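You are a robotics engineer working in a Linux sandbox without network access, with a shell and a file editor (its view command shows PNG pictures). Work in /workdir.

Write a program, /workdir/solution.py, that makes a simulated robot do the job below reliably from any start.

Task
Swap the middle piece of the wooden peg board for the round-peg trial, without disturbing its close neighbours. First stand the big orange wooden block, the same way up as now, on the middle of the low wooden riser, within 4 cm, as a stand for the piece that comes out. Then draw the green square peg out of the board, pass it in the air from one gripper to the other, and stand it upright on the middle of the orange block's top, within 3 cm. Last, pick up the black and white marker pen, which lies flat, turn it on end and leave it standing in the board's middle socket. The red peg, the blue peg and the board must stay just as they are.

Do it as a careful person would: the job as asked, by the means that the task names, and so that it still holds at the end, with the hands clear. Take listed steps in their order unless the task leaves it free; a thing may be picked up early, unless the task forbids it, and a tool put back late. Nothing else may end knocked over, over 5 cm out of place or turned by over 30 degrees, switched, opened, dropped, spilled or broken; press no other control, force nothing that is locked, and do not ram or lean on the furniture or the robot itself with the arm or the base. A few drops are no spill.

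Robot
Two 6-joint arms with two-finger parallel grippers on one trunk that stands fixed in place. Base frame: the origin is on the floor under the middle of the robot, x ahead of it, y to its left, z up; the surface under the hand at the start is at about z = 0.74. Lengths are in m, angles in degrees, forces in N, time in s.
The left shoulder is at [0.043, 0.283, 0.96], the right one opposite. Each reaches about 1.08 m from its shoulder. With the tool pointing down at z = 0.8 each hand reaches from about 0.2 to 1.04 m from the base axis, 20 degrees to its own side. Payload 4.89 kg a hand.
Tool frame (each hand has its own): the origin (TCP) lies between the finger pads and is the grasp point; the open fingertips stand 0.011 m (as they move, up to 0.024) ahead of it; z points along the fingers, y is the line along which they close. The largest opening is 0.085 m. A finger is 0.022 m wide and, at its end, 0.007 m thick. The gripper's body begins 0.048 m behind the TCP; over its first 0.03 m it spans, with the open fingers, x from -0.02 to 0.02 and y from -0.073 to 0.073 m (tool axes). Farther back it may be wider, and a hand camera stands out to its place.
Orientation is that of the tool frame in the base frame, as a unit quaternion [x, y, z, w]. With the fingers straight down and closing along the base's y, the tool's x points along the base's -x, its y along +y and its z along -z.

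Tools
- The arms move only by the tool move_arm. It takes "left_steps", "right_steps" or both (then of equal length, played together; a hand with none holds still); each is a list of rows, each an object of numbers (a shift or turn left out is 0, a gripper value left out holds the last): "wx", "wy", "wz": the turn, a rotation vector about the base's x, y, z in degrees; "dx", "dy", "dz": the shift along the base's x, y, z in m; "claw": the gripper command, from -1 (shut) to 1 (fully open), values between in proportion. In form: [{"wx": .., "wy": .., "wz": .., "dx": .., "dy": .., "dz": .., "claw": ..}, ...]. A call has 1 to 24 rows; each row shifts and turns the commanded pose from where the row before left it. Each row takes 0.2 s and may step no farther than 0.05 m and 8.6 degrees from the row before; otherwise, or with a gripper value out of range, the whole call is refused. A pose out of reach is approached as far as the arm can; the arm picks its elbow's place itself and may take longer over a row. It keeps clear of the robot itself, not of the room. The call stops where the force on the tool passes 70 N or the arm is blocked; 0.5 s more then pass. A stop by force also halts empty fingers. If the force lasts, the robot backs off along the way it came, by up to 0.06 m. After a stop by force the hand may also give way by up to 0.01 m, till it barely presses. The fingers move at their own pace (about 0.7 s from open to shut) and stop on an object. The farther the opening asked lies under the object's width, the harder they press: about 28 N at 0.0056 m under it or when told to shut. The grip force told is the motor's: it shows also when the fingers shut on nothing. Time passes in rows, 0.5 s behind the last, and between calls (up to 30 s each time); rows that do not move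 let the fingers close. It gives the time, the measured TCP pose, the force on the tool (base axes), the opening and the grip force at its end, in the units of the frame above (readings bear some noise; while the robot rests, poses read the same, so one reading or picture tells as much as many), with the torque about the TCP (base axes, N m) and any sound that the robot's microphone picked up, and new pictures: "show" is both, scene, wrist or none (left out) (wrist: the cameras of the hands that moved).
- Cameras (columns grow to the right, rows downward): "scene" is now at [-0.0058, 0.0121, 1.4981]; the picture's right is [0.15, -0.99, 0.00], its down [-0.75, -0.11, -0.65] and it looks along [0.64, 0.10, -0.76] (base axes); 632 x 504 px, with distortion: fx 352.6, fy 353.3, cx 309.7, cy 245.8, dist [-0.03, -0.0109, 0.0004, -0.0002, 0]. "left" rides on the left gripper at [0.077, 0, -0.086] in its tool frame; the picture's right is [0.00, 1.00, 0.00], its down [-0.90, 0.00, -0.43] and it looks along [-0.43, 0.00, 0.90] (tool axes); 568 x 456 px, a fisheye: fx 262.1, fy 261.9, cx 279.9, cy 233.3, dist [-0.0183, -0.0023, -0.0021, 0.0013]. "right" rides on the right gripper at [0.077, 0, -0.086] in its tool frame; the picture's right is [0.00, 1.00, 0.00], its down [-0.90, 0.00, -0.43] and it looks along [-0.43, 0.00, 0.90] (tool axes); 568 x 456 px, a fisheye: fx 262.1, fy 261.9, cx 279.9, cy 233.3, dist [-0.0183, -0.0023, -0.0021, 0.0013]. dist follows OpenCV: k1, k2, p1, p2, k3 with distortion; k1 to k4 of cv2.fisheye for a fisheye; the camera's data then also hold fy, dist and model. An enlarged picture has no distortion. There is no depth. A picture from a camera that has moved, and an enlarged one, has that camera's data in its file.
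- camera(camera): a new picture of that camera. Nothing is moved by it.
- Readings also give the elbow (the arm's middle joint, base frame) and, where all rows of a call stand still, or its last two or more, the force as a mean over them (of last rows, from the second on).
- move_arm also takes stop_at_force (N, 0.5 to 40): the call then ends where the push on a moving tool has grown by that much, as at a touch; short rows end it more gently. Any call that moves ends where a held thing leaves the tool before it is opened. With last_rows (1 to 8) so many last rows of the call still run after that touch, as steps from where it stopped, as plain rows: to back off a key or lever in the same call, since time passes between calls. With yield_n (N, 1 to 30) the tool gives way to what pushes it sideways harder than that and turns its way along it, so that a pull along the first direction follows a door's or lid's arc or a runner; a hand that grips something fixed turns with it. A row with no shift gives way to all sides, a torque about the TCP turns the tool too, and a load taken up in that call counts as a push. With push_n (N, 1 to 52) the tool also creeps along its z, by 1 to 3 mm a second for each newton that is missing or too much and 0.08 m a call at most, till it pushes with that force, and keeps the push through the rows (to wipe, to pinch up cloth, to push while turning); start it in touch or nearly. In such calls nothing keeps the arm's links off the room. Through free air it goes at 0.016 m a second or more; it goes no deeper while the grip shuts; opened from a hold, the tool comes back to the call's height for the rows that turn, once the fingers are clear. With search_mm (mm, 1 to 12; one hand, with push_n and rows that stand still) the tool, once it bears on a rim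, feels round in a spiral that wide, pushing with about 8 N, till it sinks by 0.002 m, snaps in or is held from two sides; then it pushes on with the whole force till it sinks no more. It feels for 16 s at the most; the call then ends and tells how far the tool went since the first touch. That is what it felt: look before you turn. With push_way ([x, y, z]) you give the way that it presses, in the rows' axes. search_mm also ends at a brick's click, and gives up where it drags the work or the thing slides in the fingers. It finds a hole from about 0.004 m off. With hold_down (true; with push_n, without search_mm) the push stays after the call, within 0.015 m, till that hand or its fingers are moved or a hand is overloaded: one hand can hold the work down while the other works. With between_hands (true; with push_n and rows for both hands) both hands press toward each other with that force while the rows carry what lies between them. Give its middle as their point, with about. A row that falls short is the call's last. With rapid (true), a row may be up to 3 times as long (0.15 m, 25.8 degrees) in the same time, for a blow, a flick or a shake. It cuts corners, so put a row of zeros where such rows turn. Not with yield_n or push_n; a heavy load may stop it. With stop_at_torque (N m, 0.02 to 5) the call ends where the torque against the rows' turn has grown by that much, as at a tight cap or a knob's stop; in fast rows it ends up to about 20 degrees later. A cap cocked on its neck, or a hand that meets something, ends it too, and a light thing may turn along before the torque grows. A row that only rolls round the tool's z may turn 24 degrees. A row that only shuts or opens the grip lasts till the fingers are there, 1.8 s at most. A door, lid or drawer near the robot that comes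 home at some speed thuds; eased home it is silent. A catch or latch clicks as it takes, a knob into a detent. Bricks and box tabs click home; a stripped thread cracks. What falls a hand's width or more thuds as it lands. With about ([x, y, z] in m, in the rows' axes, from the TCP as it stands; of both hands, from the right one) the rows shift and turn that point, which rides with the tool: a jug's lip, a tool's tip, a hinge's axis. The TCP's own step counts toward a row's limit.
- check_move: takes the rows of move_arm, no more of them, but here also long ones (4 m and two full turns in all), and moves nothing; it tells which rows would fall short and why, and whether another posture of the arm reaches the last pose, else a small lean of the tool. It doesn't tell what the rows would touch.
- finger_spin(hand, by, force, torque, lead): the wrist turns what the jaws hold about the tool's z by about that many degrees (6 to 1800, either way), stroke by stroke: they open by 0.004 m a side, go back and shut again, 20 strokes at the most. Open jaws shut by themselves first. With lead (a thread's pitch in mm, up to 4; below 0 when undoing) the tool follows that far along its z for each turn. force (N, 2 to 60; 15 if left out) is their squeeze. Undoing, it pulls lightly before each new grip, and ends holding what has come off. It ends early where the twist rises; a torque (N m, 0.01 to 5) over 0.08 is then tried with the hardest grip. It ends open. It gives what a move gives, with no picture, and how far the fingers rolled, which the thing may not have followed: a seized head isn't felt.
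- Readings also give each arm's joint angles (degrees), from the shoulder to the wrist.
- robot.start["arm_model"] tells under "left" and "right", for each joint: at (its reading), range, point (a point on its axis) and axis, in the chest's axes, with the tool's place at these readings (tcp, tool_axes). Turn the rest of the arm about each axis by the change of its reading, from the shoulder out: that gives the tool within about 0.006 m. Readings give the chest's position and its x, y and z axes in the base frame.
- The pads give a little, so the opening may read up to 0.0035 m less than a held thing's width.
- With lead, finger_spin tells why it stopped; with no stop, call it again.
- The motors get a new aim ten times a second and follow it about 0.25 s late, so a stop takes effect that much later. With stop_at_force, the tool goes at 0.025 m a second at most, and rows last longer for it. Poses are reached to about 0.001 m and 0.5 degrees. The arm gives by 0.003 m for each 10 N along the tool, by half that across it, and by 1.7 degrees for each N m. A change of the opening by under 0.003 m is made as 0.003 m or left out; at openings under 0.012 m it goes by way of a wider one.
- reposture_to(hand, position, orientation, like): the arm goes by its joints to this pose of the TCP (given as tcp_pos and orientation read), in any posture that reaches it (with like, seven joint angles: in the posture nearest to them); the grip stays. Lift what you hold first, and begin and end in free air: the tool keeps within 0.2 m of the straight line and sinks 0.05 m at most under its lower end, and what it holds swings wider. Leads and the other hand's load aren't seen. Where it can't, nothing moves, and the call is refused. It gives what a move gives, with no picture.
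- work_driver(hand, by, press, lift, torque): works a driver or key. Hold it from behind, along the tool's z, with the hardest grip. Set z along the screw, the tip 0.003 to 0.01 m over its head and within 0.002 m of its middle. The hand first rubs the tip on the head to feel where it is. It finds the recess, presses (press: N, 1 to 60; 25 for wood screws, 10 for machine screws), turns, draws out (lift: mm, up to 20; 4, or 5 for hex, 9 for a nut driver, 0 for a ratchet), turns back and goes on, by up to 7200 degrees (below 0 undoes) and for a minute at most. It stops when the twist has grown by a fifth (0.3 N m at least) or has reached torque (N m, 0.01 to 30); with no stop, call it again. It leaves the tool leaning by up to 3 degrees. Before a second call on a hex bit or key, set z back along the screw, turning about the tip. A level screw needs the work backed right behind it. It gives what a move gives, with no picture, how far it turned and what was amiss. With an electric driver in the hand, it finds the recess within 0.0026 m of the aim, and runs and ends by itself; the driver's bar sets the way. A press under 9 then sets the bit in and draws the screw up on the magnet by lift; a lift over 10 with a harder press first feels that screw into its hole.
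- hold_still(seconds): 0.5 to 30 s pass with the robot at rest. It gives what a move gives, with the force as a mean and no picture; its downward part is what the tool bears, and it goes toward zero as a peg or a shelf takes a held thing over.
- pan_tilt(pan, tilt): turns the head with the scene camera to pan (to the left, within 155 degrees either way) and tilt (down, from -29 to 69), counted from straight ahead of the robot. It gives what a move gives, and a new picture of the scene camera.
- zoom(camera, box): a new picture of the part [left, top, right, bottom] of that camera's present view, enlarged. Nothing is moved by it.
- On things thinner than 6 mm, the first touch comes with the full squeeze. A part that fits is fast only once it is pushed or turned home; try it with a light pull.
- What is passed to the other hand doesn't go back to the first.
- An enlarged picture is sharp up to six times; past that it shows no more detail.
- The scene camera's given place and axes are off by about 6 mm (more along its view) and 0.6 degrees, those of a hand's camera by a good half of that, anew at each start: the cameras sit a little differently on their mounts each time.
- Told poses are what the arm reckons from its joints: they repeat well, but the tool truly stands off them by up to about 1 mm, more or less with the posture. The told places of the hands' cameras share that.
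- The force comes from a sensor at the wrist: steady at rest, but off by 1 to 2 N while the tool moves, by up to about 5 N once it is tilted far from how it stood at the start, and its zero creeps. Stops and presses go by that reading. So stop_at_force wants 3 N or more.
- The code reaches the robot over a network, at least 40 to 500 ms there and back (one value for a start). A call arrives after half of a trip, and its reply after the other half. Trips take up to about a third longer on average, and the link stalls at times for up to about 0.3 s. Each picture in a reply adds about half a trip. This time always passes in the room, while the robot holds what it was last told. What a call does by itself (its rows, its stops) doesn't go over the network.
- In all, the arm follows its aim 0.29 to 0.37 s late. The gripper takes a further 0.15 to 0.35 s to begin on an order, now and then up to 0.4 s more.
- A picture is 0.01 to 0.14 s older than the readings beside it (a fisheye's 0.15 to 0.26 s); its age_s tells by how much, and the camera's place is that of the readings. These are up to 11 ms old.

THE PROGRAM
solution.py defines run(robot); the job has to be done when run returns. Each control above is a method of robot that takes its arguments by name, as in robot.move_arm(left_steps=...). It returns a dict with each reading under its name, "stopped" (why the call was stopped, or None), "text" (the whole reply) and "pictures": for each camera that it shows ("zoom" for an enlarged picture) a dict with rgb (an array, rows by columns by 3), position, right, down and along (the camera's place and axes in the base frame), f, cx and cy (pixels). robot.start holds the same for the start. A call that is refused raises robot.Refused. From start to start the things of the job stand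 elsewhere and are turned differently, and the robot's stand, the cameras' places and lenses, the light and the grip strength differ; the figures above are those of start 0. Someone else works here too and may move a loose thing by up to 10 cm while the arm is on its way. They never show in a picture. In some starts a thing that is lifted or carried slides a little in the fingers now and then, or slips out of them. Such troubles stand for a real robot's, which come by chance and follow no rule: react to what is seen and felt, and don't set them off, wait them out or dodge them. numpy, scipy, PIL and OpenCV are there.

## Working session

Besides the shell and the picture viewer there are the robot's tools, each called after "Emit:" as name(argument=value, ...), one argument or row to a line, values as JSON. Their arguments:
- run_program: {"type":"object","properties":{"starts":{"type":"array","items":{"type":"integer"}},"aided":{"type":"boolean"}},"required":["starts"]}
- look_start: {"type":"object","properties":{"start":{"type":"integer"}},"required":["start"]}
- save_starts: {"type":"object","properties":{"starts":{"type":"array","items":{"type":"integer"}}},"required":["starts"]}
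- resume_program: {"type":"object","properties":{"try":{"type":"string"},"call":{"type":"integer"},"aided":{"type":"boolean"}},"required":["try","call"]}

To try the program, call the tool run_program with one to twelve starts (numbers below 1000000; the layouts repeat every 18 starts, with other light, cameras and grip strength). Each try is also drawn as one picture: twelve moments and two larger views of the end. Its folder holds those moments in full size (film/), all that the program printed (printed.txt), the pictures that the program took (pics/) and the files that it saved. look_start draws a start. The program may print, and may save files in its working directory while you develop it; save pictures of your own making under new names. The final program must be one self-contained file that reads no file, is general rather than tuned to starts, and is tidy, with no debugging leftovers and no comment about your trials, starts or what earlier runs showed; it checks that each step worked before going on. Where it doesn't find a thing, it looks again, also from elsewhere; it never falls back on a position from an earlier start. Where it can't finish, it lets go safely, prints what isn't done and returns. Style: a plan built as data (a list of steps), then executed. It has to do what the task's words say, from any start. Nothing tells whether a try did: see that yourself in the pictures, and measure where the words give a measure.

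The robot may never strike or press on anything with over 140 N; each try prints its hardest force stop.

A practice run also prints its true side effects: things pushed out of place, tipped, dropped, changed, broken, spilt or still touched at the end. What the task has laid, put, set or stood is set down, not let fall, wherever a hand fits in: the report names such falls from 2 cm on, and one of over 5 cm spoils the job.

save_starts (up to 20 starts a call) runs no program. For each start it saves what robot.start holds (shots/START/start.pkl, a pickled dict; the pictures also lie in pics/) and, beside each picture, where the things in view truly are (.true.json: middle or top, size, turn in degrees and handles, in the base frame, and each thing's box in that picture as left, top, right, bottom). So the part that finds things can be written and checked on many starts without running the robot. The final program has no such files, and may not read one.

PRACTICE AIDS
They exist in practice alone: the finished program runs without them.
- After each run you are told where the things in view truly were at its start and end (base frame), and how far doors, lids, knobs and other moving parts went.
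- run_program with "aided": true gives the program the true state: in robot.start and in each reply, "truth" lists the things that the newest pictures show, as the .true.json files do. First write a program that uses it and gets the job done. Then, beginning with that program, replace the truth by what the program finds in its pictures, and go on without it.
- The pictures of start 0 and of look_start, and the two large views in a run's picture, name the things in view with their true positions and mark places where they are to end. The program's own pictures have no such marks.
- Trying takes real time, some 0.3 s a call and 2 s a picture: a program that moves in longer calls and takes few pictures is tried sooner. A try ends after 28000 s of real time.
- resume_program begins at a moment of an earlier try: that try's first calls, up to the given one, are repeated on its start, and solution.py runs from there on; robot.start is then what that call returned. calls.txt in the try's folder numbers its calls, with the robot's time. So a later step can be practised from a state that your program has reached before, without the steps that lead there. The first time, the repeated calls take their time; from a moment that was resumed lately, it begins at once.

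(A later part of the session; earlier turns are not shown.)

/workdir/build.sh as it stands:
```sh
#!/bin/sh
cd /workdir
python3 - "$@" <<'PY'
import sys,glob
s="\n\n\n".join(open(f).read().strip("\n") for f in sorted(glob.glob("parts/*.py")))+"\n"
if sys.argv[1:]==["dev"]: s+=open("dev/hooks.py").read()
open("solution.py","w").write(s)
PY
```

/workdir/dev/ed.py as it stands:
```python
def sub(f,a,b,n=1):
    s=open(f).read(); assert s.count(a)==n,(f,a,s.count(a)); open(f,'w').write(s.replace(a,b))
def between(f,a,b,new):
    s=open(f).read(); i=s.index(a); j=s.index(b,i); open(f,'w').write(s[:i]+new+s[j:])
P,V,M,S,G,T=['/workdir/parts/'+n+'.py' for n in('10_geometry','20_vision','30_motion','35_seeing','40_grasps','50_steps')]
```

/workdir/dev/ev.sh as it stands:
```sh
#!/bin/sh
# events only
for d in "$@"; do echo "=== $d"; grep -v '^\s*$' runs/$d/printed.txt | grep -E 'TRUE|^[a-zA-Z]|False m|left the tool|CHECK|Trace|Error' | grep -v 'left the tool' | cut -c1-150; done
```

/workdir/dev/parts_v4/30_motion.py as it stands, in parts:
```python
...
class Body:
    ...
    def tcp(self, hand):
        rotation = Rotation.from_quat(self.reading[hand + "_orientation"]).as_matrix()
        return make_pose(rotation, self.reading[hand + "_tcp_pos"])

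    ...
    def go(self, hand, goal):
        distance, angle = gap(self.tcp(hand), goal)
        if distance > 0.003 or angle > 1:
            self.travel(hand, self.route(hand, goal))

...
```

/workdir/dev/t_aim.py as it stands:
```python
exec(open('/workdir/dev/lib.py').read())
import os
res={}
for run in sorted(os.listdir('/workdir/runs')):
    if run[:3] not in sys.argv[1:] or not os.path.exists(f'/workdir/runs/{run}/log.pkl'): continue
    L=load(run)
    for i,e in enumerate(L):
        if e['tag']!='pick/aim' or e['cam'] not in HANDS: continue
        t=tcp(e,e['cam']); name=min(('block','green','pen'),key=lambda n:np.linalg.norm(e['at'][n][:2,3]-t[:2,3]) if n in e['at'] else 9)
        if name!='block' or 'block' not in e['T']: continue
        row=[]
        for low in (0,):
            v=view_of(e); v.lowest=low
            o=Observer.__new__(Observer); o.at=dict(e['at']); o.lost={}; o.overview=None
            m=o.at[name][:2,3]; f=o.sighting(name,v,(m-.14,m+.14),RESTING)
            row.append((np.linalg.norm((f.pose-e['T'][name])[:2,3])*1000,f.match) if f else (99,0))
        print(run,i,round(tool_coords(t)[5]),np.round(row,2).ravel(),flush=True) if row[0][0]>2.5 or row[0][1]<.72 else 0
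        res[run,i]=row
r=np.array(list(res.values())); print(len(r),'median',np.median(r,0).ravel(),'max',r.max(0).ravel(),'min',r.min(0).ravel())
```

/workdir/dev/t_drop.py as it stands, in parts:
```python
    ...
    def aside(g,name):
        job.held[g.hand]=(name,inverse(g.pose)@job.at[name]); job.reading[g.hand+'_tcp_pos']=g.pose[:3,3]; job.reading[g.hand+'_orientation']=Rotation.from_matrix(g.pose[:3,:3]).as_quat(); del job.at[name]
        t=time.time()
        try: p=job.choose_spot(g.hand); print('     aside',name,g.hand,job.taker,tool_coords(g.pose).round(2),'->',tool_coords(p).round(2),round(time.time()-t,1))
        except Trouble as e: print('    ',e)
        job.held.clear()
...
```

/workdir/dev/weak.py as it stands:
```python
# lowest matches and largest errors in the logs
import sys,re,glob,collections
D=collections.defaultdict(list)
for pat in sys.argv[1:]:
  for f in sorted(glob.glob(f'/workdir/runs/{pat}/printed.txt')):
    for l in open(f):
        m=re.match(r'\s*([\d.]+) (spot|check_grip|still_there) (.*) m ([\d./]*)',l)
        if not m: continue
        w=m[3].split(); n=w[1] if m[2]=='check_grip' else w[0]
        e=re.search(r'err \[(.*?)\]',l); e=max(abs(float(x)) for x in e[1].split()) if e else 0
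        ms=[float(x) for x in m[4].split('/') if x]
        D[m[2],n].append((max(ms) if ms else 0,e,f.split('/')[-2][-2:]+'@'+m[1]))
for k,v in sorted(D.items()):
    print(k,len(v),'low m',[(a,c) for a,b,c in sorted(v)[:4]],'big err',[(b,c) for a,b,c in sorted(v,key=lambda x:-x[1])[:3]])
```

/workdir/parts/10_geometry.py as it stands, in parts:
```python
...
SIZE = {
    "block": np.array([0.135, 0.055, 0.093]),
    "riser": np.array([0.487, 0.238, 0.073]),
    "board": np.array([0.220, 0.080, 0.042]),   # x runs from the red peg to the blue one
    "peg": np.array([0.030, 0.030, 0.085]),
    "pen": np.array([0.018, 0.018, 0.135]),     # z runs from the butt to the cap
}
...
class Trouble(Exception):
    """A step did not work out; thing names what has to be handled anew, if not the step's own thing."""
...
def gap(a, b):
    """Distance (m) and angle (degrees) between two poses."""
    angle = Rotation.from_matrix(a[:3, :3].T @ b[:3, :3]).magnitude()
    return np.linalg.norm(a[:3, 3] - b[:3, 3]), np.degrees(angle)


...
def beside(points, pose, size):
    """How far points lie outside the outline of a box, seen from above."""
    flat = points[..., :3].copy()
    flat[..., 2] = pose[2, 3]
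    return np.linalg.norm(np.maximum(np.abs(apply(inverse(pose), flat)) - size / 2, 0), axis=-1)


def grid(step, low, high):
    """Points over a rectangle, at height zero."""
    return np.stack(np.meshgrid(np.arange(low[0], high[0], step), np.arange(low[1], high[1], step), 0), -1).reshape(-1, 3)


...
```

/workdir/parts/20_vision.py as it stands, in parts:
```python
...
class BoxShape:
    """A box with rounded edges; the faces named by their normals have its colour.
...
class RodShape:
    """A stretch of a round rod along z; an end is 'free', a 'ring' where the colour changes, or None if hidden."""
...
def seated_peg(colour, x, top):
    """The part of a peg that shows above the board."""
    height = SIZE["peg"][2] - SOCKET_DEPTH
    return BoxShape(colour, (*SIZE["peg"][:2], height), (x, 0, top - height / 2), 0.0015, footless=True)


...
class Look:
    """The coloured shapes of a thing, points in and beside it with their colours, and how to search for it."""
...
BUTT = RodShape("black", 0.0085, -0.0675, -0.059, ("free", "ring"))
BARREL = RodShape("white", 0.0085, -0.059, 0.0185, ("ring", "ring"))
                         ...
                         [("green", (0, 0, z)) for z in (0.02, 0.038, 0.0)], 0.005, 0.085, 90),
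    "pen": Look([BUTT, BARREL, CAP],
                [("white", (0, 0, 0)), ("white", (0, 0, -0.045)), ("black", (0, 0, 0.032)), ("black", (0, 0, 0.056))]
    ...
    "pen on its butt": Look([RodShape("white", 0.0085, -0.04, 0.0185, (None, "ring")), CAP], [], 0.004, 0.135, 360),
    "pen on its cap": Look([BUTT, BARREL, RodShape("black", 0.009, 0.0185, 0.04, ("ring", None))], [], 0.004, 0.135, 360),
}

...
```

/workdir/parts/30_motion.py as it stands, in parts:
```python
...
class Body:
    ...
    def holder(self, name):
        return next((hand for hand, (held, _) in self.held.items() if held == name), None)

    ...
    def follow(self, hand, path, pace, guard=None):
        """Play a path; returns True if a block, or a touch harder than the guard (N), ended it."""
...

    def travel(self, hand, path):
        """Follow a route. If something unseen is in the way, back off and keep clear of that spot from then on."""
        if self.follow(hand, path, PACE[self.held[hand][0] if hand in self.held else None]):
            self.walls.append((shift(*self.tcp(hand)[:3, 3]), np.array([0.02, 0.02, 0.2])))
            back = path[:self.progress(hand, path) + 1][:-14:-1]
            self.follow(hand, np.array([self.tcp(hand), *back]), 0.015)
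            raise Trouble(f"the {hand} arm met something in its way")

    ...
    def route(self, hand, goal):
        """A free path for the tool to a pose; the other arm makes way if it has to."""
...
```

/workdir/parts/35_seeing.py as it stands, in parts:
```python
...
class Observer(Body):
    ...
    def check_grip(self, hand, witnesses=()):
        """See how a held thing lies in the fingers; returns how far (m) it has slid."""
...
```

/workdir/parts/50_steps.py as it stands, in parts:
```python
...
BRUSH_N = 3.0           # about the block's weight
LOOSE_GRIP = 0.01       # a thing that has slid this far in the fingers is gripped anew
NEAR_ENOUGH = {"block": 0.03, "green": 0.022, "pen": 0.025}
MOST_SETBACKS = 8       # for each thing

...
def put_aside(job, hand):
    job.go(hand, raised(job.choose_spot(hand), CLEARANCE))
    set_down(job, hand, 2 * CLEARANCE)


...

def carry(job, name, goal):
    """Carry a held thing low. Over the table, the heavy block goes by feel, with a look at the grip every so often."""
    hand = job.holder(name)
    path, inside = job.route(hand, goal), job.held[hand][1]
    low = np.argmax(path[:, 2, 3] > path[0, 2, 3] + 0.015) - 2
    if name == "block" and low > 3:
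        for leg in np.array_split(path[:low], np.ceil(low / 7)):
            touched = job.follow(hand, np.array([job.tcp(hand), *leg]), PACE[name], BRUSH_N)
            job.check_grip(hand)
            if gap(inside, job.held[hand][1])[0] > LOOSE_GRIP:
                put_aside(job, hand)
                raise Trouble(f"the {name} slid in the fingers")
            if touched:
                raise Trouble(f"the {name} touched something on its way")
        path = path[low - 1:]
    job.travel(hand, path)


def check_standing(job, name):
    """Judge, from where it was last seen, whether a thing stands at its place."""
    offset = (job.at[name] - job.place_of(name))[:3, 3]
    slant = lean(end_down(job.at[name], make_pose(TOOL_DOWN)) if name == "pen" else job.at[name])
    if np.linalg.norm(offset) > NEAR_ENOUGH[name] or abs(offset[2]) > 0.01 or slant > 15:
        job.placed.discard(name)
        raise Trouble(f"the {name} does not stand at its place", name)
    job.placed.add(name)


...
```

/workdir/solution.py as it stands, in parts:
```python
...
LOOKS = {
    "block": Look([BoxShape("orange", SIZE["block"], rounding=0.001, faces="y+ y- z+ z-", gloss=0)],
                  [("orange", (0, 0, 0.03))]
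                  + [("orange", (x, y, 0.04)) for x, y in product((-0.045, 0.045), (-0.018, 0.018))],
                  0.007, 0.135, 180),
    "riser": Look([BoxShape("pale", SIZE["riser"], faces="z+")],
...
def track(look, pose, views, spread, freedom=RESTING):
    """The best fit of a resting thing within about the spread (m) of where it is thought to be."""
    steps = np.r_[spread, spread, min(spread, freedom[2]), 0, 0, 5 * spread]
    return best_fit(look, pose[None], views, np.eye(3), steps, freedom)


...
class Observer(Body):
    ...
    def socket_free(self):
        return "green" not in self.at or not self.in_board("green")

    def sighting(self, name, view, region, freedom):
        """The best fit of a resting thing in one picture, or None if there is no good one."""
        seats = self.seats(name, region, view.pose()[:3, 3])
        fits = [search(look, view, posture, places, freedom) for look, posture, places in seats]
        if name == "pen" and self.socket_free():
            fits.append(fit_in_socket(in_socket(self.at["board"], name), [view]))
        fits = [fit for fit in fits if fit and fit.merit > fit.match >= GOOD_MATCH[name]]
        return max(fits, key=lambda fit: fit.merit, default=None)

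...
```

View /workdir/dev/sheet.png

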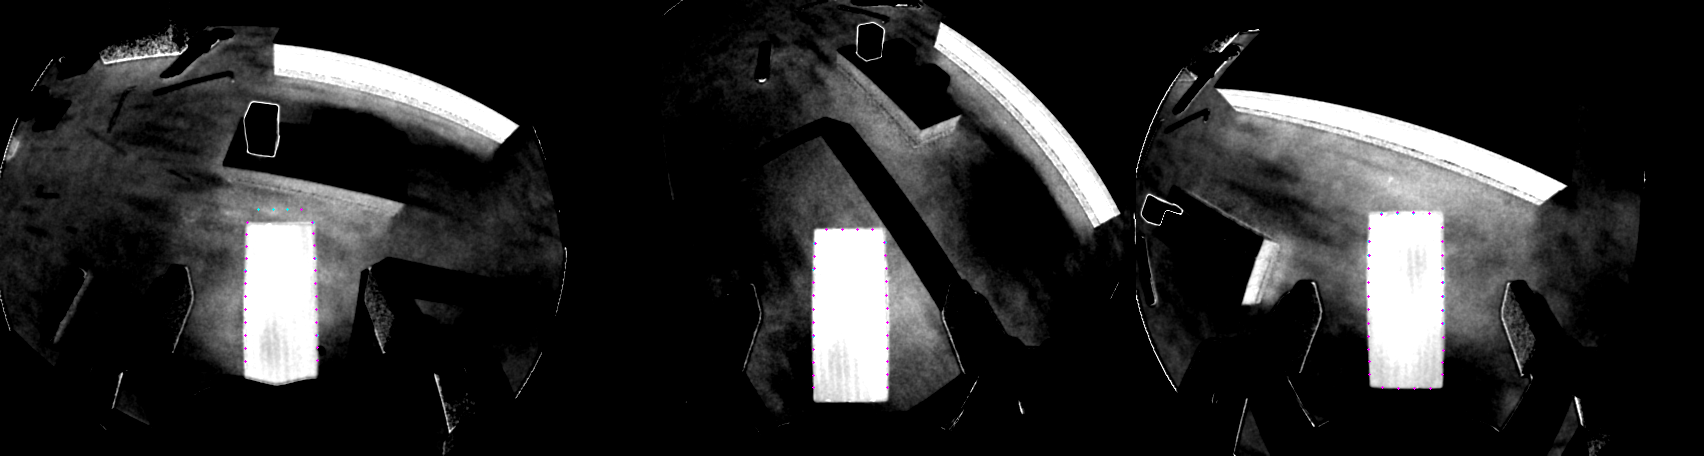

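```bash
cd /workdir && python3 - <<'EOF'
exec(open('dev/ed.py').read())
sub(S,'''        if name == "pen" and self.socket_free():
''','''        if name == "block" and name in self.at:     # where a picture leaves doubt, it has stayed where it was
            fits.append(track(LOOKS[name], self.at[name], [view], 0.002))
            fits[-1].merit += 0.1
        if name == "pen" and self.socket_free():
''')
EOF
(python3 dev/t_aim.py 015 011 > /tmp/a1.txt 2>&1 & python3 dev/t_aim.py 012 013 > /tmp/a2.txt 2>&1; wait; cat /tmp/a1.txt /tmp/a2.txt); ./build.sh; awk 'length>120{print FILENAME":"FNR": "length}' parts/*.py; python3 -m pyflakes solution.py 2>&1 | head; python3 - <<'EOF'
import ast,re
s=open('/workdir/solution.py').read(); t=ast.parse(s)
names=set()
for n in ast.walk(t):
    if isinstance(n,(ast.FunctionDef,ast.ClassDef)): names.add(n.name)
    if isinstance(n,ast.Assign):
        for g in n.targets:
            for x in ast.walk(g):
                if isinstance(x,ast.Name): names.add(x.id)
                if isinstance(x,ast.Attribute): names.add(x.attr)
print([n for n in names if len(re.findall(r'\b'+n+r'\b',s))<2])
EOF
```

```text
015_start426 64 -36 [2.62 1.  ]
015_start426 66 -36 [2.56 1.  ]
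015_start431 39 -44 [2.88 0.88]
015_start431 40 -44 [2.8  0.75]
40 median [1.09 0.99] max [2.88 1.  ] min [0.25 0.75]
013_start421 23 -44 [99  0]
34 median [0.81 0.97] max [99.  1.] min [0.19 0.  ]
parts/10_geometry.py:118: 122
parts/20_vision.py:188: 122
python3.13: No module named pyflakes
['run']
```

```bash
cd /workdir && cp -r parts dev/parts_v5 && grep -n 'green' parts/10* parts/20* | cut -c1-170; grep -n "green" dev/*.py | grep -E '^dev/(data|fake|mc|hooks|lib|weak)' | cut -c1-200
```

```text
parts/10_geometry.py:1:"""Peg-board swap: block onto the riser, green peg hand to hand onto the block, pen into the socket."""
parts/20_vision.py:3:# How much a pixel looks like a colour, from log(red / green), log(green / blue) and log brightness,
parts/20_vision.py:7:    "green": lambda a, b, v: ramp(-a, 0.32, 0.55) * ramp(b - a, 0.0, 0.3),
parts/20_vision.py:179:    "green": Look([BoxShape("green", SIZE["peg"], rounding=0.0015)],
parts/20_vision.py:180:                  [("green", (0, 0, z)) for z in (0.0, 0.03, -0.03)], 0.005, 0.085, 90),
parts/20_vision.py:181:    "seated green": Look([seated_peg("green", 0, SIZE["peg"][2] / 2)],
parts/20_vision.py:182:                         [("green", (0, 0, z)) for z in (0.02, 0.038, 0.0)], 0.005, 0.085, 90),
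dev/data.py:2:NAMES={"wooden block":"block","wooden riser":"riser","peg board":"board","red square peg":"red","green square peg":"green","blue square peg":"blue","marker pen":"pen"}
dev/data.py:17:        T=truth_of(th); T.setdefault('board',shift(z=-0.033)@T['green'])
dev/hooks.py:6:NAMES={"wooden block":"block","wooden riser":"riser","peg board":"board","red square peg":"red","green square peg":"green","blue square peg":"blue","marker pen":"pen"}
dev/mc.py:8:    lying=name=='pen' or (name=='green' and rng.random()<(0.9 if hand==job.taker else 0.3))
dev/mc.py:10:    if name=='green' and lying: yaw=rng.uniform(0,360)
dev/mc.py:12:    c=P[:3,3]+np.r_[rng.normal(size=2)*0.012,0]+(R[:3,2]*0.05 if name=='green' and lying else 0)
dev/mc.py:27:        name=job.held[h][0]; key=name+('T' if name=='green' and job.taker==h else '')
dev/mc.py:51:    drops=[d for d in('block','green','greenT','pen') if rng.random()<.6]
```

```bash
cd /workdir && python3 - <<'EOF'
exec(open('dev/ed.py').read())
for f in (M,S,G,T):
    s=open(f).read().replace('"seated green"','"seated peg"').replace('"green"','"peg"'); open(f,'w').write(s)
between(V,'    "green": Look([BoxShape','    "pen": Look(','''    "peg": Look([BoxShape("green", SIZE["peg"], rounding=0.0015)],
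                [("green", (0, 0, z)) for z in (0.0, 0.03, -0.03)], 0.005, 0.085, 90),
    "seated peg": Look([seated_peg("green", 0, SIZE["peg"][2] / 2)],
                       [("green", (0, 0, z)) for z in (0.02, 0.038, 0.0)], 0.005, 0.085, 90),
''')
sub(V,'''    "pen on its cap": Look([BUTT, BARREL, RodShape("black", 0.009, 0.0185, 0.04, ("ring", None))], [], 0.004, 0.135, 360),''',
'''    "pen on its cap": Look([BUTT, BARREL, RodShape("black", 0.009, 0.0185, 0.04, ("ring", None))],
                           [], 0.004, 0.135, 360),''')
sub(P,'''    return np.stack(np.meshgrid(np.arange(low[0], high[0], step), np.arange(low[1], high[1], step), 0), -1).reshape(-1, 3)''',
'''    xs, ys = np.arange(low[0], high[0], step), np.arange(low[1], high[1], step)
    return np.stack(np.meshgrid(xs, ys, 0), -1).reshape(-1, 3)''')
sub(P,'''    "peg": np.array([0.030, 0.030, 0.085]),
''','''    "peg": np.array([0.030, 0.030, 0.085]),     # the green one; "red" and "blue" are of the same size
''')
for f in ('dev/data.py','dev/hooks.py','dev/mc.py'):
    s=open(f).read().replace('"green square peg":"green"','"green square peg":"peg"').replace("'green'","'peg'").replace("'greenT'","'pegT'"); open(f,'w').write(s)
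EOF
grep -n green parts/[345]* | cut -c1-150; ./build.sh dev; python3 dev/fake.py 0 7 | cut -c1-100; grep -n "green" dev/weak.py dev/fake.py dev/summ.py
```

```text
parts/50_steps.py:211:    Step("draw the green peg out of the board", pick, "peg"),
== 0 The job is done.
    g:bR [-52.  -0.] sl29 [ 0.39 -0.15  0.81] 2s | p:bR [-70.  -0.] sl51 [ 0.82 -0.19  0.88] 0s | g:
== 7 The job is done.
    g:bL [ 13. -44.] sl57 [0.44 0.23 0.83] 1s | p:bL [130. -44.] sl27 [1.   0.04 0.9 ] 0s | g:pR [-9
```

Emit:
run_program(
  starts=[434,435,436,437,438,439,440,441,442,443,444,445],
  aided=true,
)

```text
start 434: the program ran to its end; ended at 436 s after 218 calls; force stops 0; side effects: none; picture: runs/016_start434/film.png
truly, at the start (base frame, m): wooden block middle [0.375, -0.136, 0.786], turned 78.0 degrees; wooden riser top [0.908, -0.238, 0.813], turned -90.0 degrees; green square peg middle [0.592, -0.1, 0.794], turned -90.0 degrees; marker pen middle [0.626, 0.212, 0.749], turned -101.0 degrees; middle peg socket top [0.592, -0.1, 0.752], turned -90.0 degrees; red square peg middle [0.592, -0.03, 0.794], turned -90.0 degrees; blue square peg middle [0.592, -0.17, 0.794], turned -90.0 degrees; loose 5 mm hex key middle [0.775, 0.322, 0.742], turned -65.0 degrees; peg board middle [0.592, -0.1, 0.761], turned -90.0 degrees; 4 mm hex key middle [0.878, 0.343, 0.749], turned -101.0 degrees; dark hex key middle [0.716, 0.454, 0.741], turned 15.0 degrees; 6 mm hex key middle [0.882, 0.344, 0.749], turned -101.0 degrees; 7 mm hex key middle [0.886, 0.351, 0.746], turned -101.0 degrees; hex key holder middle [0.924, 0.36, 0.755], turned -101.0 degrees; 8 mm hex key middle [0.893, 0.361, 0.747], turned -101.0 degrees
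truly, at the end (base frame, m): wooden block middle [0.906, -0.238, 0.859], turned 120.0 degrees; wooden riser top [0.908, -0.238, 0.813], turned -90.0 degrees; green square peg middle [0.909, -0.239, 0.948], turned -170.0 degrees; marker pen middle [0.591, -0.1, 0.819], turned -86.0 degrees; middle peg socket top [0.592, -0.1, 0.752], turned -90.0 degrees; red square peg middle [0.592, -0.03, 0.794], turned -90.0 degrees; blue square peg middle [0.592, -0.17, 0.794], turned -90.0 degrees; thin hex key middle [0.525, 0.54, 0.741], turned 97.0 degrees
truly, parts that move: socket screw turns from 0 (shut) to 270 (open) degrees: 0 at the start, 0 to 0 on the way, 0 at the end

start 435: the program ran to its end; ended at 429 s after 225 calls; force stops 0; side effects: none; picture: runs/016_start435/film.png
truly, at the start (base frame, m): wooden block middle [0.409, 0.022, 0.786], turned 143.0 degrees; wooden riser top [0.896, 0.049, 0.813], turned -90.0 degrees; green square peg middle [0.58, 0.187, 0.794], turned -90.0 degrees; marker pen middle [0.471, 0.54, 0.749], turned -87.0 degrees; middle peg socket top [0.58, 0.187, 0.752], turned -90.0 degrees; red square peg middle [0.58, 0.257, 0.794], turned -90.0 degrees; blue square peg middle [0.58, 0.117, 0.794], turned -90.0 degrees; thin hex key middle [0.475, 0.69, 0.741], turned 97.0 degrees; peg board middle [0.58, 0.187, 0.761], turned -90.0 degrees; dark hex key middle [0.666, 0.603, 0.741], turned 15.0 degrees; loose 5 mm hex key middle [0.725, 0.471, 0.742], turned -65.0 degrees; wooden riser middle [0.896, 0.049, 0.776], turned -90.0 degrees
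truly, at the end (base frame, m): wooden block middle [0.897, 0.048, 0.859], turned -60.0 degrees; wooden riser top [0.896, 0.049, 0.813], turned -90.0 degrees; green square peg middle [0.898, 0.048, 0.948], turned -10.0 degrees; marker pen middle [0.579, 0.187, 0.819], turned -86.0 degrees; middle peg socket top [0.58, 0.187, 0.752], turned -90.0 degrees; red square peg middle [0.58, 0.257, 0.794], turned -90.0 degrees; blue square peg middle [0.58, 0.117, 0.794], turned -90.0 degrees; thin hex key middle [0.475, 0.69, 0.741], turned 97.0 degrees; dark hex key middle [0.666, 0.603, 0.741], turned 15.0 degrees
truly, parts that move: socket screw turns from 0 (shut) to 270 (open) degrees: 0 at the start, 0 to 0 on the way, 0 at the end

start 436: the program ran to its end; ended at 502 s after 260 calls; force stops 0; side effects: none; picture: runs/016_start436/film.png
truly, at the start (base frame, m): wooden block middle [0.301, -0.088, 0.786], turned 48.0 degrees; wooden riser top [0.896, -0.163, 0.813], turned -90.0 degrees; green square peg middle [0.58, -0.025, 0.794], turned -90.0 degrees; marker pen middle [0.281, 0.228, 0.749], turned -155.0 degrees; middle peg socket top [0.58, -0.025, 0.752], turned -90.0 degrees; red square peg middle [0.58, 0.045, 0.794], turned -90.0 degrees; blue square peg middle [0.58, -0.095, 0.794], turned -90.0 degrees; peg board middle [0.58, -0.025, 0.761], turned -90.0 degrees
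truly, at the end (base frame, m): wooden block middle [0.894, -0.162, 0.859], turned -100.0 degrees; wooden riser top [0.896, -0.163, 0.813], turned -90.0 degrees; green square peg middle [0.896, -0.163, 0.948], turned -161.0 degrees; marker pen middle [0.581, -0.025, 0.819], turned -110.0 degrees; middle peg socket top [0.58, -0.025, 0.752], turned -90.0 degrees; red square peg middle [0.58, 0.045, 0.794], turned -90.0 degrees; blue square peg middle [0.58, -0.095, 0.794], turned -90.0 degrees; dark hex key middle [0.666, 0.453, 0.741], turned 15.0 degrees
truly, parts that move: socket screw turns from 0 (shut) to 270 (open) degrees: 0 at the start, 0 to 0 on the way, 0 at the end

start 437: the program ran to its end; ended at 423 s after 209 calls; force stops 0; side effects: none; picture: runs/016_start437/film.png
truly, at the start (base frame, m): wooden block middle [0.316, -0.05, 0.786], turned 57.0 degrees; wooden riser top [0.815, -0.138, 0.813], turned -90.0 degrees; green square peg middle [0.499, 0.0, 0.794], turned -90.0 degrees; marker pen middle [0.369, 0.351, 0.749], turned -110.0 degrees; middle peg socket top [0.499, 0.0, 0.752], turned -90.0 degrees; red square peg middle [0.499, 0.07, 0.794], turned -90.0 degrees; blue square peg middle [0.499, -0.07, 0.794], turned -90.0 degrees; loose 5 mm hex key middle [0.725, 0.422, 0.742], turned -65.0 degrees; dark hex key middle [0.666, 0.554, 0.741], turned 15.0 degrees; 4 mm hex key middle [0.828, 0.443, 0.749], turned -101.0 degrees; 6 mm hex key middle [0.832, 0.444, 0.749], turned -101.0 degrees; 7 mm hex key middle [0.836, 0.451, 0.746], turned -101.0 degrees; hex key holder middle [0.874, 0.46, 0.755], turned -101.0 degrees; 8 mm hex key middle [0.843, 0.461, 0.747], turned -101.0 degrees; peg board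 middle [0.499, 0.0, 0.761], turned -90.0 degrees
truly, at the end (base frame, m): wooden block middle [0.816, -0.138, 0.859], turned 30.0 degrees; wooden riser top [0.815, -0.138, 0.813], turned -90.0 degrees; green square peg middle [0.818, -0.138, 0.948], turned -160.0 degrees; marker pen middle [0.499, -0.001, 0.819], turned -94.0 degrees; middle peg socket top [0.499, 0.0, 0.752], turned -90.0 degrees; red square peg middle [0.499, 0.07, 0.794], turned -90.0 degrees; blue square peg middle [0.499, -0.07, 0.794], turned -90.0 degrees; dark hex key middle [0.666, 0.554, 0.741], turned 15.0 degrees

start 438: the program ran to its end; ended at 535 s after 283 calls; force stops 0; side effects: none; picture: runs/016_start438/film.png
truly, at the start (base frame, m): wooden block middle [0.354, -0.042, 0.786], turned 61.0 degrees; wooden riser top [0.946, -0.168, 0.813], turned -90.0 degrees; green square peg middle [0.63, -0.03, 0.794], turned -90.0 degrees; marker pen middle [0.425, 0.209, 0.749], turned 125.0 degrees; middle peg socket top [0.63, -0.03, 0.752], turned -90.0 degrees; red square peg middle [0.63, 0.04, 0.794], turned -90.0 degrees; blue square peg middle [0.63, -0.1, 0.794], turned -90.0 degrees; peg board middle [0.63, -0.03, 0.761], turned -90.0 degrees; loose 5 mm hex key middle [0.775, 0.321, 0.742], turned -65.0 degrees
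truly, at the end (base frame, m): wooden block middle [0.946, -0.168, 0.859], turned -130.0 degrees; wooden riser top [0.946, -0.168, 0.813], turned -90.0 degrees; green square peg middle [0.947, -0.169, 0.948], turned -180.0 degrees; marker pen middle [0.633, -0.03, 0.819], turned 94.0 degrees; middle peg socket top [0.63, -0.03, 0.752], turned -90.0 degrees; red square peg middle [0.63, 0.04, 0.794], turned -90.0 degrees; blue square peg middle [0.63, -0.1, 0.794], turned -90.0 degrees; thin hex key middle [0.525, 0.54, 0.741], turned 97.0 degrees
truly, parts that move: socket screw turns from 0 (shut) to 270 (open) degrees: 0 at the start, 0 to 0 on the way, 0 at the end

start 439: the program ran to its end; ended at 771 s after 384 calls; force stops 0; side effects: none; picture: runs/016_start439/film.png
truly, at the start (base frame, m): wooden block middle [0.439, 0.232, 0.786], turned 13.0 degrees; wooden riser top [0.996, 0.04, 0.813], turned -90.0 degrees; green square peg middle [0.68, 0.179, 0.794], turned -90.0 degrees; marker pen middle [0.409, 0.489, 0.749], turned 159.0 degrees; middle peg socket top [0.68, 0.179, 0.752], turned -90.0 degrees; red square peg middle [0.68, 0.249, 0.794], turned -90.0 degrees; blue square peg middle [0.68, 0.109, 0.794], turned -90.0 degrees; peg board middle [0.68, 0.179, 0.761], turned -90.0 degrees; thin hex key middle [0.575, 0.64, 0.741], turned 97.0 degrees
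truly, at the end (base frame, m): wooden block middle [0.996, 0.039, 0.859], turned -50.0 degrees; wooden riser top [0.996, 0.04, 0.813], turned -90.0 degrees; green square peg middle [1.0, 0.039, 0.948], turned -180.0 degrees; marker pen middle [0.679, 0.179, 0.819], turned -86.0 degrees; middle peg socket top [0.68, 0.179, 0.752], turned -90.0 degrees; red square peg middle [0.68, 0.249, 0.794], turned -90.0 degrees; blue square peg middle [0.68, 0.109, 0.794], turned -90.0 degrees

start 440: the program ran to its end; ended at 881 s after 402 calls; force stops 0; side effects: none; picture: runs/016_start440/film.png
truly, at the start (base frame, m): wooden block middle [0.439, 0.293, 0.786], turned 13.0 degrees; wooden riser top [0.996, 0.101, 0.813], turned -90.0 degrees; green square peg middle [0.68, 0.24, 0.794], turned -90.0 degrees; marker pen middle [0.441, 0.595, 0.749], turned 90.0 degrees; middle peg socket top [0.68, 0.24, 0.752], turned -90.0 degrees; red square peg middle [0.68, 0.31, 0.794], turned -90.0 degrees; blue square peg middle [0.68, 0.17, 0.794], turned -90.0 degrees; thin hex key middle [0.575, 0.69, 0.741], turned 97.0 degrees; peg board middle [0.68, 0.24, 0.761], turned -90.0 degrees; dark hex key middle [0.766, 0.603, 0.741], turned 15.0 degrees
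truly, at the end (base frame, m): wooden block middle [0.995, 0.1, 0.859], turned 140.0 degrees; wooden riser top [0.996, 0.101, 0.813], turned -90.0 degrees; green square peg middle [0.999, 0.099, 0.948], turned 180.0 degrees; marker pen middle [0.682, 0.24, 0.819], turned 95.0 degrees; middle peg socket top [0.68, 0.24, 0.752], turned -90.0 degrees; red square peg middle [0.68, 0.31, 0.794], turned -90.0 degrees; blue square peg middle [0.68, 0.17, 0.794], turned -90.0 degrees; thin hex key middle [0.575, 0.69, 0.741], turned 97.0 degrees

start 441: the program ran to its end; ended at 484 s after 236 calls; force stops 0; side effects: none; picture: runs/016_start441/film.png
truly, at the start (base frame, m): wooden block middle [0.465, -0.16, 0.786], turned -102.0 degrees; wooden riser top [0.874, -0.288, 0.813], turned -90.0 degrees; green square peg middle [0.558, -0.15, 0.794], turned -90.0 degrees; marker pen middle [0.448, 0.261, 0.749], turned -128.0 degrees; middle peg socket top [0.558, -0.15, 0.752], turned -90.0 degrees; red square peg middle [0.558, -0.08, 0.794], turned -90.0 degrees; blue square peg middle [0.558, -0.22, 0.794], turned -90.0 degrees; peg board middle [0.558, -0.15, 0.761], turned -90.0 degrees; wooden riser middle [0.874, -0.288, 0.776], turned -90.0 degrees; loose 5 mm hex key middle [0.775, 0.271, 0.742], turned -65.0 degrees; dark hex key middle [0.716, 0.403, 0.741], turned 15.0 degrees
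truly, at the end (base frame, m): wooden block middle [0.875, -0.288, 0.859], turned -120.0 degrees; wooden riser top [0.874, -0.288, 0.813], turned -90.0 degrees; green square peg middle [0.875, -0.289, 0.948], turned -170.0 degrees; marker pen middle [0.557, -0.15, 0.819], turned -86.0 degrees; middle peg socket top [0.558, -0.15, 0.752], turned -90.0 degrees; red square peg middle [0.558, -0.08, 0.794], turned -90.0 degrees; blue square peg middle [0.558, -0.22, 0.794], turned -90.0 degrees; thin hex key middle [0.525, 0.49, 0.741], turned 97.0 degrees; wooden cube middle [0.61, 0.81, 0.765], turned -78.0 degrees
truly, parts that move: socket screw turns from 0 (shut) to 270 (open) degrees: 0 at the start, 0 to 0 on the way, 0 at the end

start 442: the program ran to its end; ended at 431 s after 227 calls; force stops 0; side effects: none; picture: runs/016_start442/film.png
truly, at the start (base frame, m): wooden block middle [0.384, -0.201, 0.786], turned -87.0 degrees; wooden riser top [0.946, -0.247, 0.813], turned -90.0 degrees; green square peg middle [0.63, -0.109, 0.794], turned -90.0 degrees; marker pen middle [0.348, 0.295, 0.749], turned 70.0 degrees; middle peg socket top [0.63, -0.109, 0.752], turned -90.0 degrees; red square peg middle [0.63, -0.039, 0.794], turned -90.0 degrees; blue square peg middle [0.63, -0.179, 0.794], turned -90.0 degrees; wooden riser middle [0.946, -0.247, 0.776], turned -90.0 degrees; peg board middle [0.63, -0.109, 0.761], turned -90.0 degrees
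truly, at the end (base frame, m): wooden block middle [0.947, -0.248, 0.859], turned -30.0 degrees; green square peg middle [0.945, -0.249, 0.948], turned 170.0 degrees; marker pen middle [0.628, -0.109, 0.819], turned -86.0 degrees; middle peg socket top [0.63, -0.109, 0.752], turned -90.0 degrees; red square peg middle [0.63, -0.039, 0.794], turned -90.0 degrees; blue square peg middle [0.63, -0.179, 0.794], turned -90.0 degrees; thin hex key middle [0.525, 0.59, 0.741], turned 97.0 degrees

start 443: the program ran to its end; ended at 534 s after 275 calls; force stops 0; side effects: none; picture: runs/016_start443/film.png
truly, at the start (base frame, m): wooden block middle [0.382, -0.145, 0.786], turned -55.0 degrees; wooden riser top [0.896, -0.22, 0.813], turned -90.0 degrees; green square peg middle [0.58, -0.082, 0.794], turned -90.0 degrees; marker pen middle [0.291, 0.241, 0.749], turned 177.0 degrees; middle peg socket top [0.58, -0.082, 0.752], turned -90.0 degrees; red square peg middle [0.58, -0.012, 0.794], turned -90.0 degrees; blue square peg middle [0.58, -0.152, 0.794], turned -90.0 degrees; peg board middle [0.58, -0.082, 0.761], turned -90.0 degrees; loose 5 mm hex key middle [0.725, 0.222, 0.742], turned -65.0 degrees
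truly, at the end (base frame, m): wooden block middle [0.896, -0.221, 0.859], turned -60.0 degrees; wooden riser top [0.896, -0.22, 0.813], turned -90.0 degrees; green square peg middle [0.897, -0.223, 0.948], turned -30.0 degrees; marker pen middle [0.58, -0.081, 0.819], turned -95.0 degrees; middle peg socket top [0.58, -0.082, 0.752], turned -90.0 degrees; red square peg middle [0.58, -0.012, 0.794], turned -90.0 degrees; blue square peg middle [0.58, -0.152, 0.794], turned -90.0 degrees; thin hex key middle [0.475, 0.44, 0.741], turned 97.0 degrees; wooden cube middle [0.56, 0.76, 0.765], turned -78.0 degrees
truly, parts that move: socket screw turns from 0 (shut) to 270 (open) degrees: 0 at the start, 0 to 0 on the way, 0 at the end

start 444: the program ran to its end; ended at 727 s after 363 calls; force stops 0; side effects: none; picture: runs/016_start444/film.png
truly, at the start (base frame, m): wooden block middle [0.389, 0.275, 0.786], turned 13.0 degrees; wooden riser top [0.946, 0.083, 0.813], turned -90.0 degrees; green square peg middle [0.63, 0.222, 0.794], turned -90.0 degrees; marker pen middle [0.501, 0.393, 0.749], turned -126.0 degrees; middle peg socket top [0.63, 0.222, 0.752], turned -90.0 degrees; red square peg middle [0.63, 0.292, 0.794], turned -90.0 degrees; blue square peg middle [0.63, 0.152, 0.794], turned -90.0 degrees; peg board middle [0.63, 0.222, 0.761], turned -90.0 degrees; thin hex key middle [0.525, 0.69, 0.741], turned 97.0 degrees; dark hex key middle [0.716, 0.603, 0.741], turned 15.0 degrees
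truly, at the end (base frame, m): wooden block middle [0.947, 0.081, 0.859], turned -50.0 degrees; wooden riser top [0.946, 0.083, 0.813], turned -90.0 degrees; green square peg middle [0.948, 0.082, 0.948], turned 0.0 degrees; marker pen middle [0.629, 0.223, 0.819], turned -85.0 degrees; middle peg socket top [0.63, 0.222, 0.752], turned -90.0 degrees; red square peg middle [0.63, 0.292, 0.794], turned -90.0 degrees; blue square peg middle [0.63, 0.152, 0.794], turned -90.0 degrees; thin hex key middle [0.525, 0.69, 0.741], turned 97.0 degrees

start 445: the program ran to its end; ended at 446 s after 227 calls; force stops 0; side effects: none; picture: runs/016_start445/film.png
truly, at the start (base frame, m): wooden block middle [0.345, -0.042, 0.786], turned 94.0 degrees; wooden riser top [0.996, -0.096, 0.813], turned -90.0 degrees; green square peg middle [0.68, 0.042, 0.794], turned -90.0 degrees; marker pen middle [0.556, 0.454, 0.749], turned 12.0 degrees; middle peg socket top [0.68, 0.042, 0.752], turned -90.0 degrees; red square peg middle [0.68, 0.112, 0.794], turned -90.0 degrees; blue square peg middle [0.68, -0.028, 0.794], turned -90.0 degrees; dark hex key middle [0.766, 0.454, 0.741], turned 15.0 degrees; thin hex key middle [0.575, 0.54, 0.741], turned 97.0 degrees; peg board middle [0.68, 0.042, 0.761], turned -90.0 degrees; loose 5 mm hex key middle [0.825, 0.322, 0.742], turned -65.0 degrees
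truly, at the end (base frame, m): wooden block middle [0.996, -0.094, 0.859], turned -140.0 degrees; wooden riser top [0.996, -0.096, 0.813], turned -90.0 degrees; green square peg middle [0.997, -0.095, 0.948], turned -140.0 degrees; marker pen middle [0.679, 0.042, 0.819], turned -85.0 degrees; middle peg socket top [0.68, 0.042, 0.752], turned -90.0 degrees; red square peg middle [0.68, 0.112, 0.794], turned -90.0 degrees; blue square peg middle [0.68, -0.028, 0.794], turned -90.0 degrees; thin hex key middle [0.575, 0.54, 0.741], turned 97.0 degrees
```

```bash
cd /workdir && dev/ev.sh $(cd runs; ls -d 016_*) | grep -v 'job is done'
```

```text
=== 016_start434
=== 016_start435
=== 016_start436
 123.3   TRUE MOVE block [ 0.301 -0.088  0.786] -> [ 0.288 -0.03   0.786] tilt 0 pick/aim
 124.5 still_there block False m 0.03
 172.2   TRUE SLIDE block in right [-10.   0.  26.] -> [-10.   0.  33.] tilt 2 z 0.81 put/carry
 416.3   TRUE SLIDE pen in left [-3.  2. 21.] -> [-26.  12. 100.] tilt 18 z 0.749 put/carry
stand the pen in the middle socket: the pen slipped out of the left hand
=== 016_start437
 123.5   TRUE MOVE block [ 0.316 -0.05   0.786] -> [ 0.379 -0.034  0.786] tilt 0 pick/aim
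 124.7 still_there block False m 0.05
=== 016_start438
 151.4   TRUE SLIDE block in right [-8.  1. 26.] -> [-18.  -0.  57.] tilt 0 z 0.787 put/carry
stand the block on the middle of the riser: the block slid in the fingers
 453.9   TRUE SLIDE pen in left [-2.  1. 22.] -> [-24.   7.  82.] tilt 0 z 0.749 put/carry
stand the pen in the middle socket: the pen slipped out of the left hand
=== 016_start439
 157.6   TRUE SLIDE block in left [-29.   0.  33.] -> [-49.  -0.  57.] tilt 0 z 0.787 put/carry
stand the block on the middle of the riser: the block slipped out of the left hand
draw the green peg out of the board: the peg slipped out of the right hand
draw the green peg out of the board: the peg slid in the fingers
 454.5   TRUE SLIDE peg in right [-14.  -0.  35.] -> [-33.  19. 106.] tilt 0 z 0.782 hand_over
pass the peg to the other gripper: the peg slipped out of the right hand
 615.1   TRUE MOVE pen [0.409 0.489 0.749] -> [0.48  0.47  0.749] tilt 0 pick/aim
 616.3 still_there pen False m 0.01
pick up the marker pen: the pen is not where it was
 676.5   TRUE SLIDE pen in left [-3.  2. 23.] -> [-29.  -2. 137.] tilt 0 z 0.749 put/carry
stand the pen in the middle socket: the pen slipped out of the left hand
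=== 016_start440
 211.8   TRUE SLIDE block in left [-21.  -0.  29.] -> [-32.   1.  72.] tilt 0 z 0.786 put/carry
stand the block on the middle of the riser: the block slipped out of the left hand
 330.6   TRUE SLIDE block in left [-21.  -1.  32.] -> [-36.  -1.  53.] tilt 0 z 0.86 put
stand the block on the middle of the riser: the block did not touch down where it should
 337.3   TRUE SLIDE block in left [-36.  -1.  53.] -> [-41.  -1.  60.] tilt 0 z 0.859 put/carry
stand the block on the middle of the riser: the block slipped out of the left hand
 474.5   TRUE SLIDE peg in right [-6.  1. 37.] -> [-22.   7. 103.] tilt 0 z 0.782 hand_over
pass the peg to the other gripper: the peg slipped out of the right hand
 578.6   TRUE SLIDE peg in left [-15.   0.   3.] -> [179. -90.  40.] tilt 90 z 0.755 put/carry
stand the peg on the middle of the block: the peg slipped out of the left hand
draw the green peg out of the board: the peg slid in the fingers
 688.3   TRUE SLIDE peg in left [13.  0. 28.] -> [  1. -28.  88.] tilt 90 z 0.755 put/carry
stand the peg on the middle of the block: the peg slipped out of the left hand
=== 016_start441
 129.7   TRUE MOVE block [ 0.465 -0.16   0.786] -> [ 0.426 -0.116  0.786] tilt 0 pick/aim
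pick up the orange block: the block is not where it was
=== 016_start442
 120.5   TRUE MOVE block [ 0.384 -0.201  0.786] -> [ 0.428 -0.241  0.786] tilt 0 pick/aim
 121.6   TRUE MOVE block [ 0.428 -0.241  0.786] -> [ 0.435 -0.247  0.786] tilt 0 pick/aim
=== 016_start443
 271.1   TRUE SLIDE peg in left [-8.  1. 37.] -> [  0.   7. 114.] tilt 0 z 0.782 hand_over
pass the peg to the other gripper: the peg slipped out of the left hand
 321.4   TRUE SLIDE peg in right [-7. -1. 37.] -> [-7. -0. 42.] tilt 1 z 0.85 hand_over
 370.6   TRUE SLIDE peg in left [-15.  -1.   3.] -> [-11.  -1.   4.] tilt 4 z 0.984 put/carry
 441.5   TRUE SLIDE pen in left [-2.  1. 23.] -> [-11.   9.  97.] tilt 0 z 0.749 put/carry
stand the pen in the middle socket: the pen slipped out of the left hand
=== 016_start444
 127.4   TRUE MOVE block [0.389 0.275 0.786] -> [0.337 0.243 0.786] tilt 0 pick/aim
 128.8   TRUE MOVE block [0.337 0.243 0.786] -> [0.333 0.241 0.786] tilt 0 pick/aim
 157.5   TRUE SLIDE block in left [-15.   0.  29.] -> [-30.  -0.  56.] tilt 0 z 0.787 put/carry
stand the block on the middle of the riser: the block slid in the fingers
pick up the orange block: the block slid in the fingers
 281.9   TRUE SLIDE block in left [-20.   0.  30.] -> [-39.  -7.  57.] tilt 0 z 0.786 put/carry
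 283.2   TRUE SLIDE block in left [-39.  -7.  57.] -> [-39. -12.  61.] tilt 6 z 0.789 put/carry
stand the block on the middle of the riser: the block slipped out of the left hand
 394.6   TRUE SLIDE block in left [-13.   0.  30.] -> [-16.   0.  37.] tilt 2 z 0.819 put/carry
 413.7   TRUE SLIDE block in left [-16.   0.  37.] -> [-18.   0.  40.] tilt 3 z 0.879 put/carry
 418.6   TRUE SLIDE block in left [-18.   0.  40.] -> [-20.   1.  45.] tilt 3 z 0.876 put/carry
draw the green peg out of the board: the peg slipped out of the right hand
=== 016_start445
```

```bash
cd /workdir && python3 - <<'EOF'
exec(open('dev/ed.py').read())
between(T,"def carry(job, name, goal):","def check_standing",'''def feel_along(job, hand, path):
    """Carry the block by feel, with a look at the grip every so often: dragged along, it would push things aside."""
    inside = job.held[hand][1]
    for first in range(0, len(path), 7):
        touched = job.follow(hand, np.array([job.tcp(hand), *path[first:first + 7]]), PACE["block"], BRUSH_N)
        job.check_grip(hand)
        if gap(inside, job.held[hand][1])[0] > LOOSE_GRIP:
            put_aside(job, hand)
            raise Trouble("the block slid in the fingers")
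        if touched:
            raise Trouble("the block touched something on its way")


def carry(job, name, goal):
    """Carry a held thing low. The block goes slowly over the table, and then up and over the riser's edge in one go."""
    hand = job.holder(name)
    path = job.route(hand, goal)
    if name == "block":
        middles = (path @ job.held[hand][1])[:, :3, 3]
        low = max(np.argmax(middles[:, 2] > middles[0, 2] + 0.015) - 3, 0)
        over = np.argmax(beside(middles, job.at["riser"], SIZE["riser"] - 0.06) < 0.001)
        if low < over:
            feel_along(job, hand, path[1:low + 1])
            job.travel(hand, path[low:over + 1], 0.028)
            path = np.array([job.tcp(hand), *path[over:]])
    job.travel(hand, path)


''')
between(M,"    def travel(self, hand, path):","            self.walls.append",'''    def travel(self, hand, path, pace=None):
        """Follow a route. If something unseen is in the way, back off and keep clear of that spot from then on."""
        if self.follow(hand, path, pace or PACE[self.held[hand][0] if hand in self.held else None]):
''')
sub(M,'"peg": 0.014, "pen": 0.014','"peg": 0.02, "pen": 0.02')
sub(T,"MOST_SETBACKS = 8 ","MOST_SETBACKS = 12")
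EOF
grep -n MOST_SET parts/50*; ./build.sh dev; (for g in "0 1 2 3 4 5 6 7 8" "9 10 11 12 13 14 15 16 17"; do python3 dev/fake.py $g > /tmp/f_${g%% *}.txt 2>&1 & done; wait; cat /tmp/f_0.txt /tmp/f_9.txt | cut -c1-90 | grep -v '^    ' | tr '\n' ' ')
```

```text
7:MOST_SETBACKS = 12      # for each thing
267:        if setbacks[thing] > MOST_SETBACKS:
== 0 The job is done. == 1 The job is done. == 2 The job is done. == 3 The job is done. == 4 The job is done. == 5 The job is done. == 6 The job is done. == 7 The job is done. == 8 The job is done. == 9 The job is done. == 10 The job is done. == 11 The job is done. == 12 The job is done. == 13 The job is done. == 14 The job is done. == 15 The job is done. == 16 The job is done. == 17 The job is done. 
```

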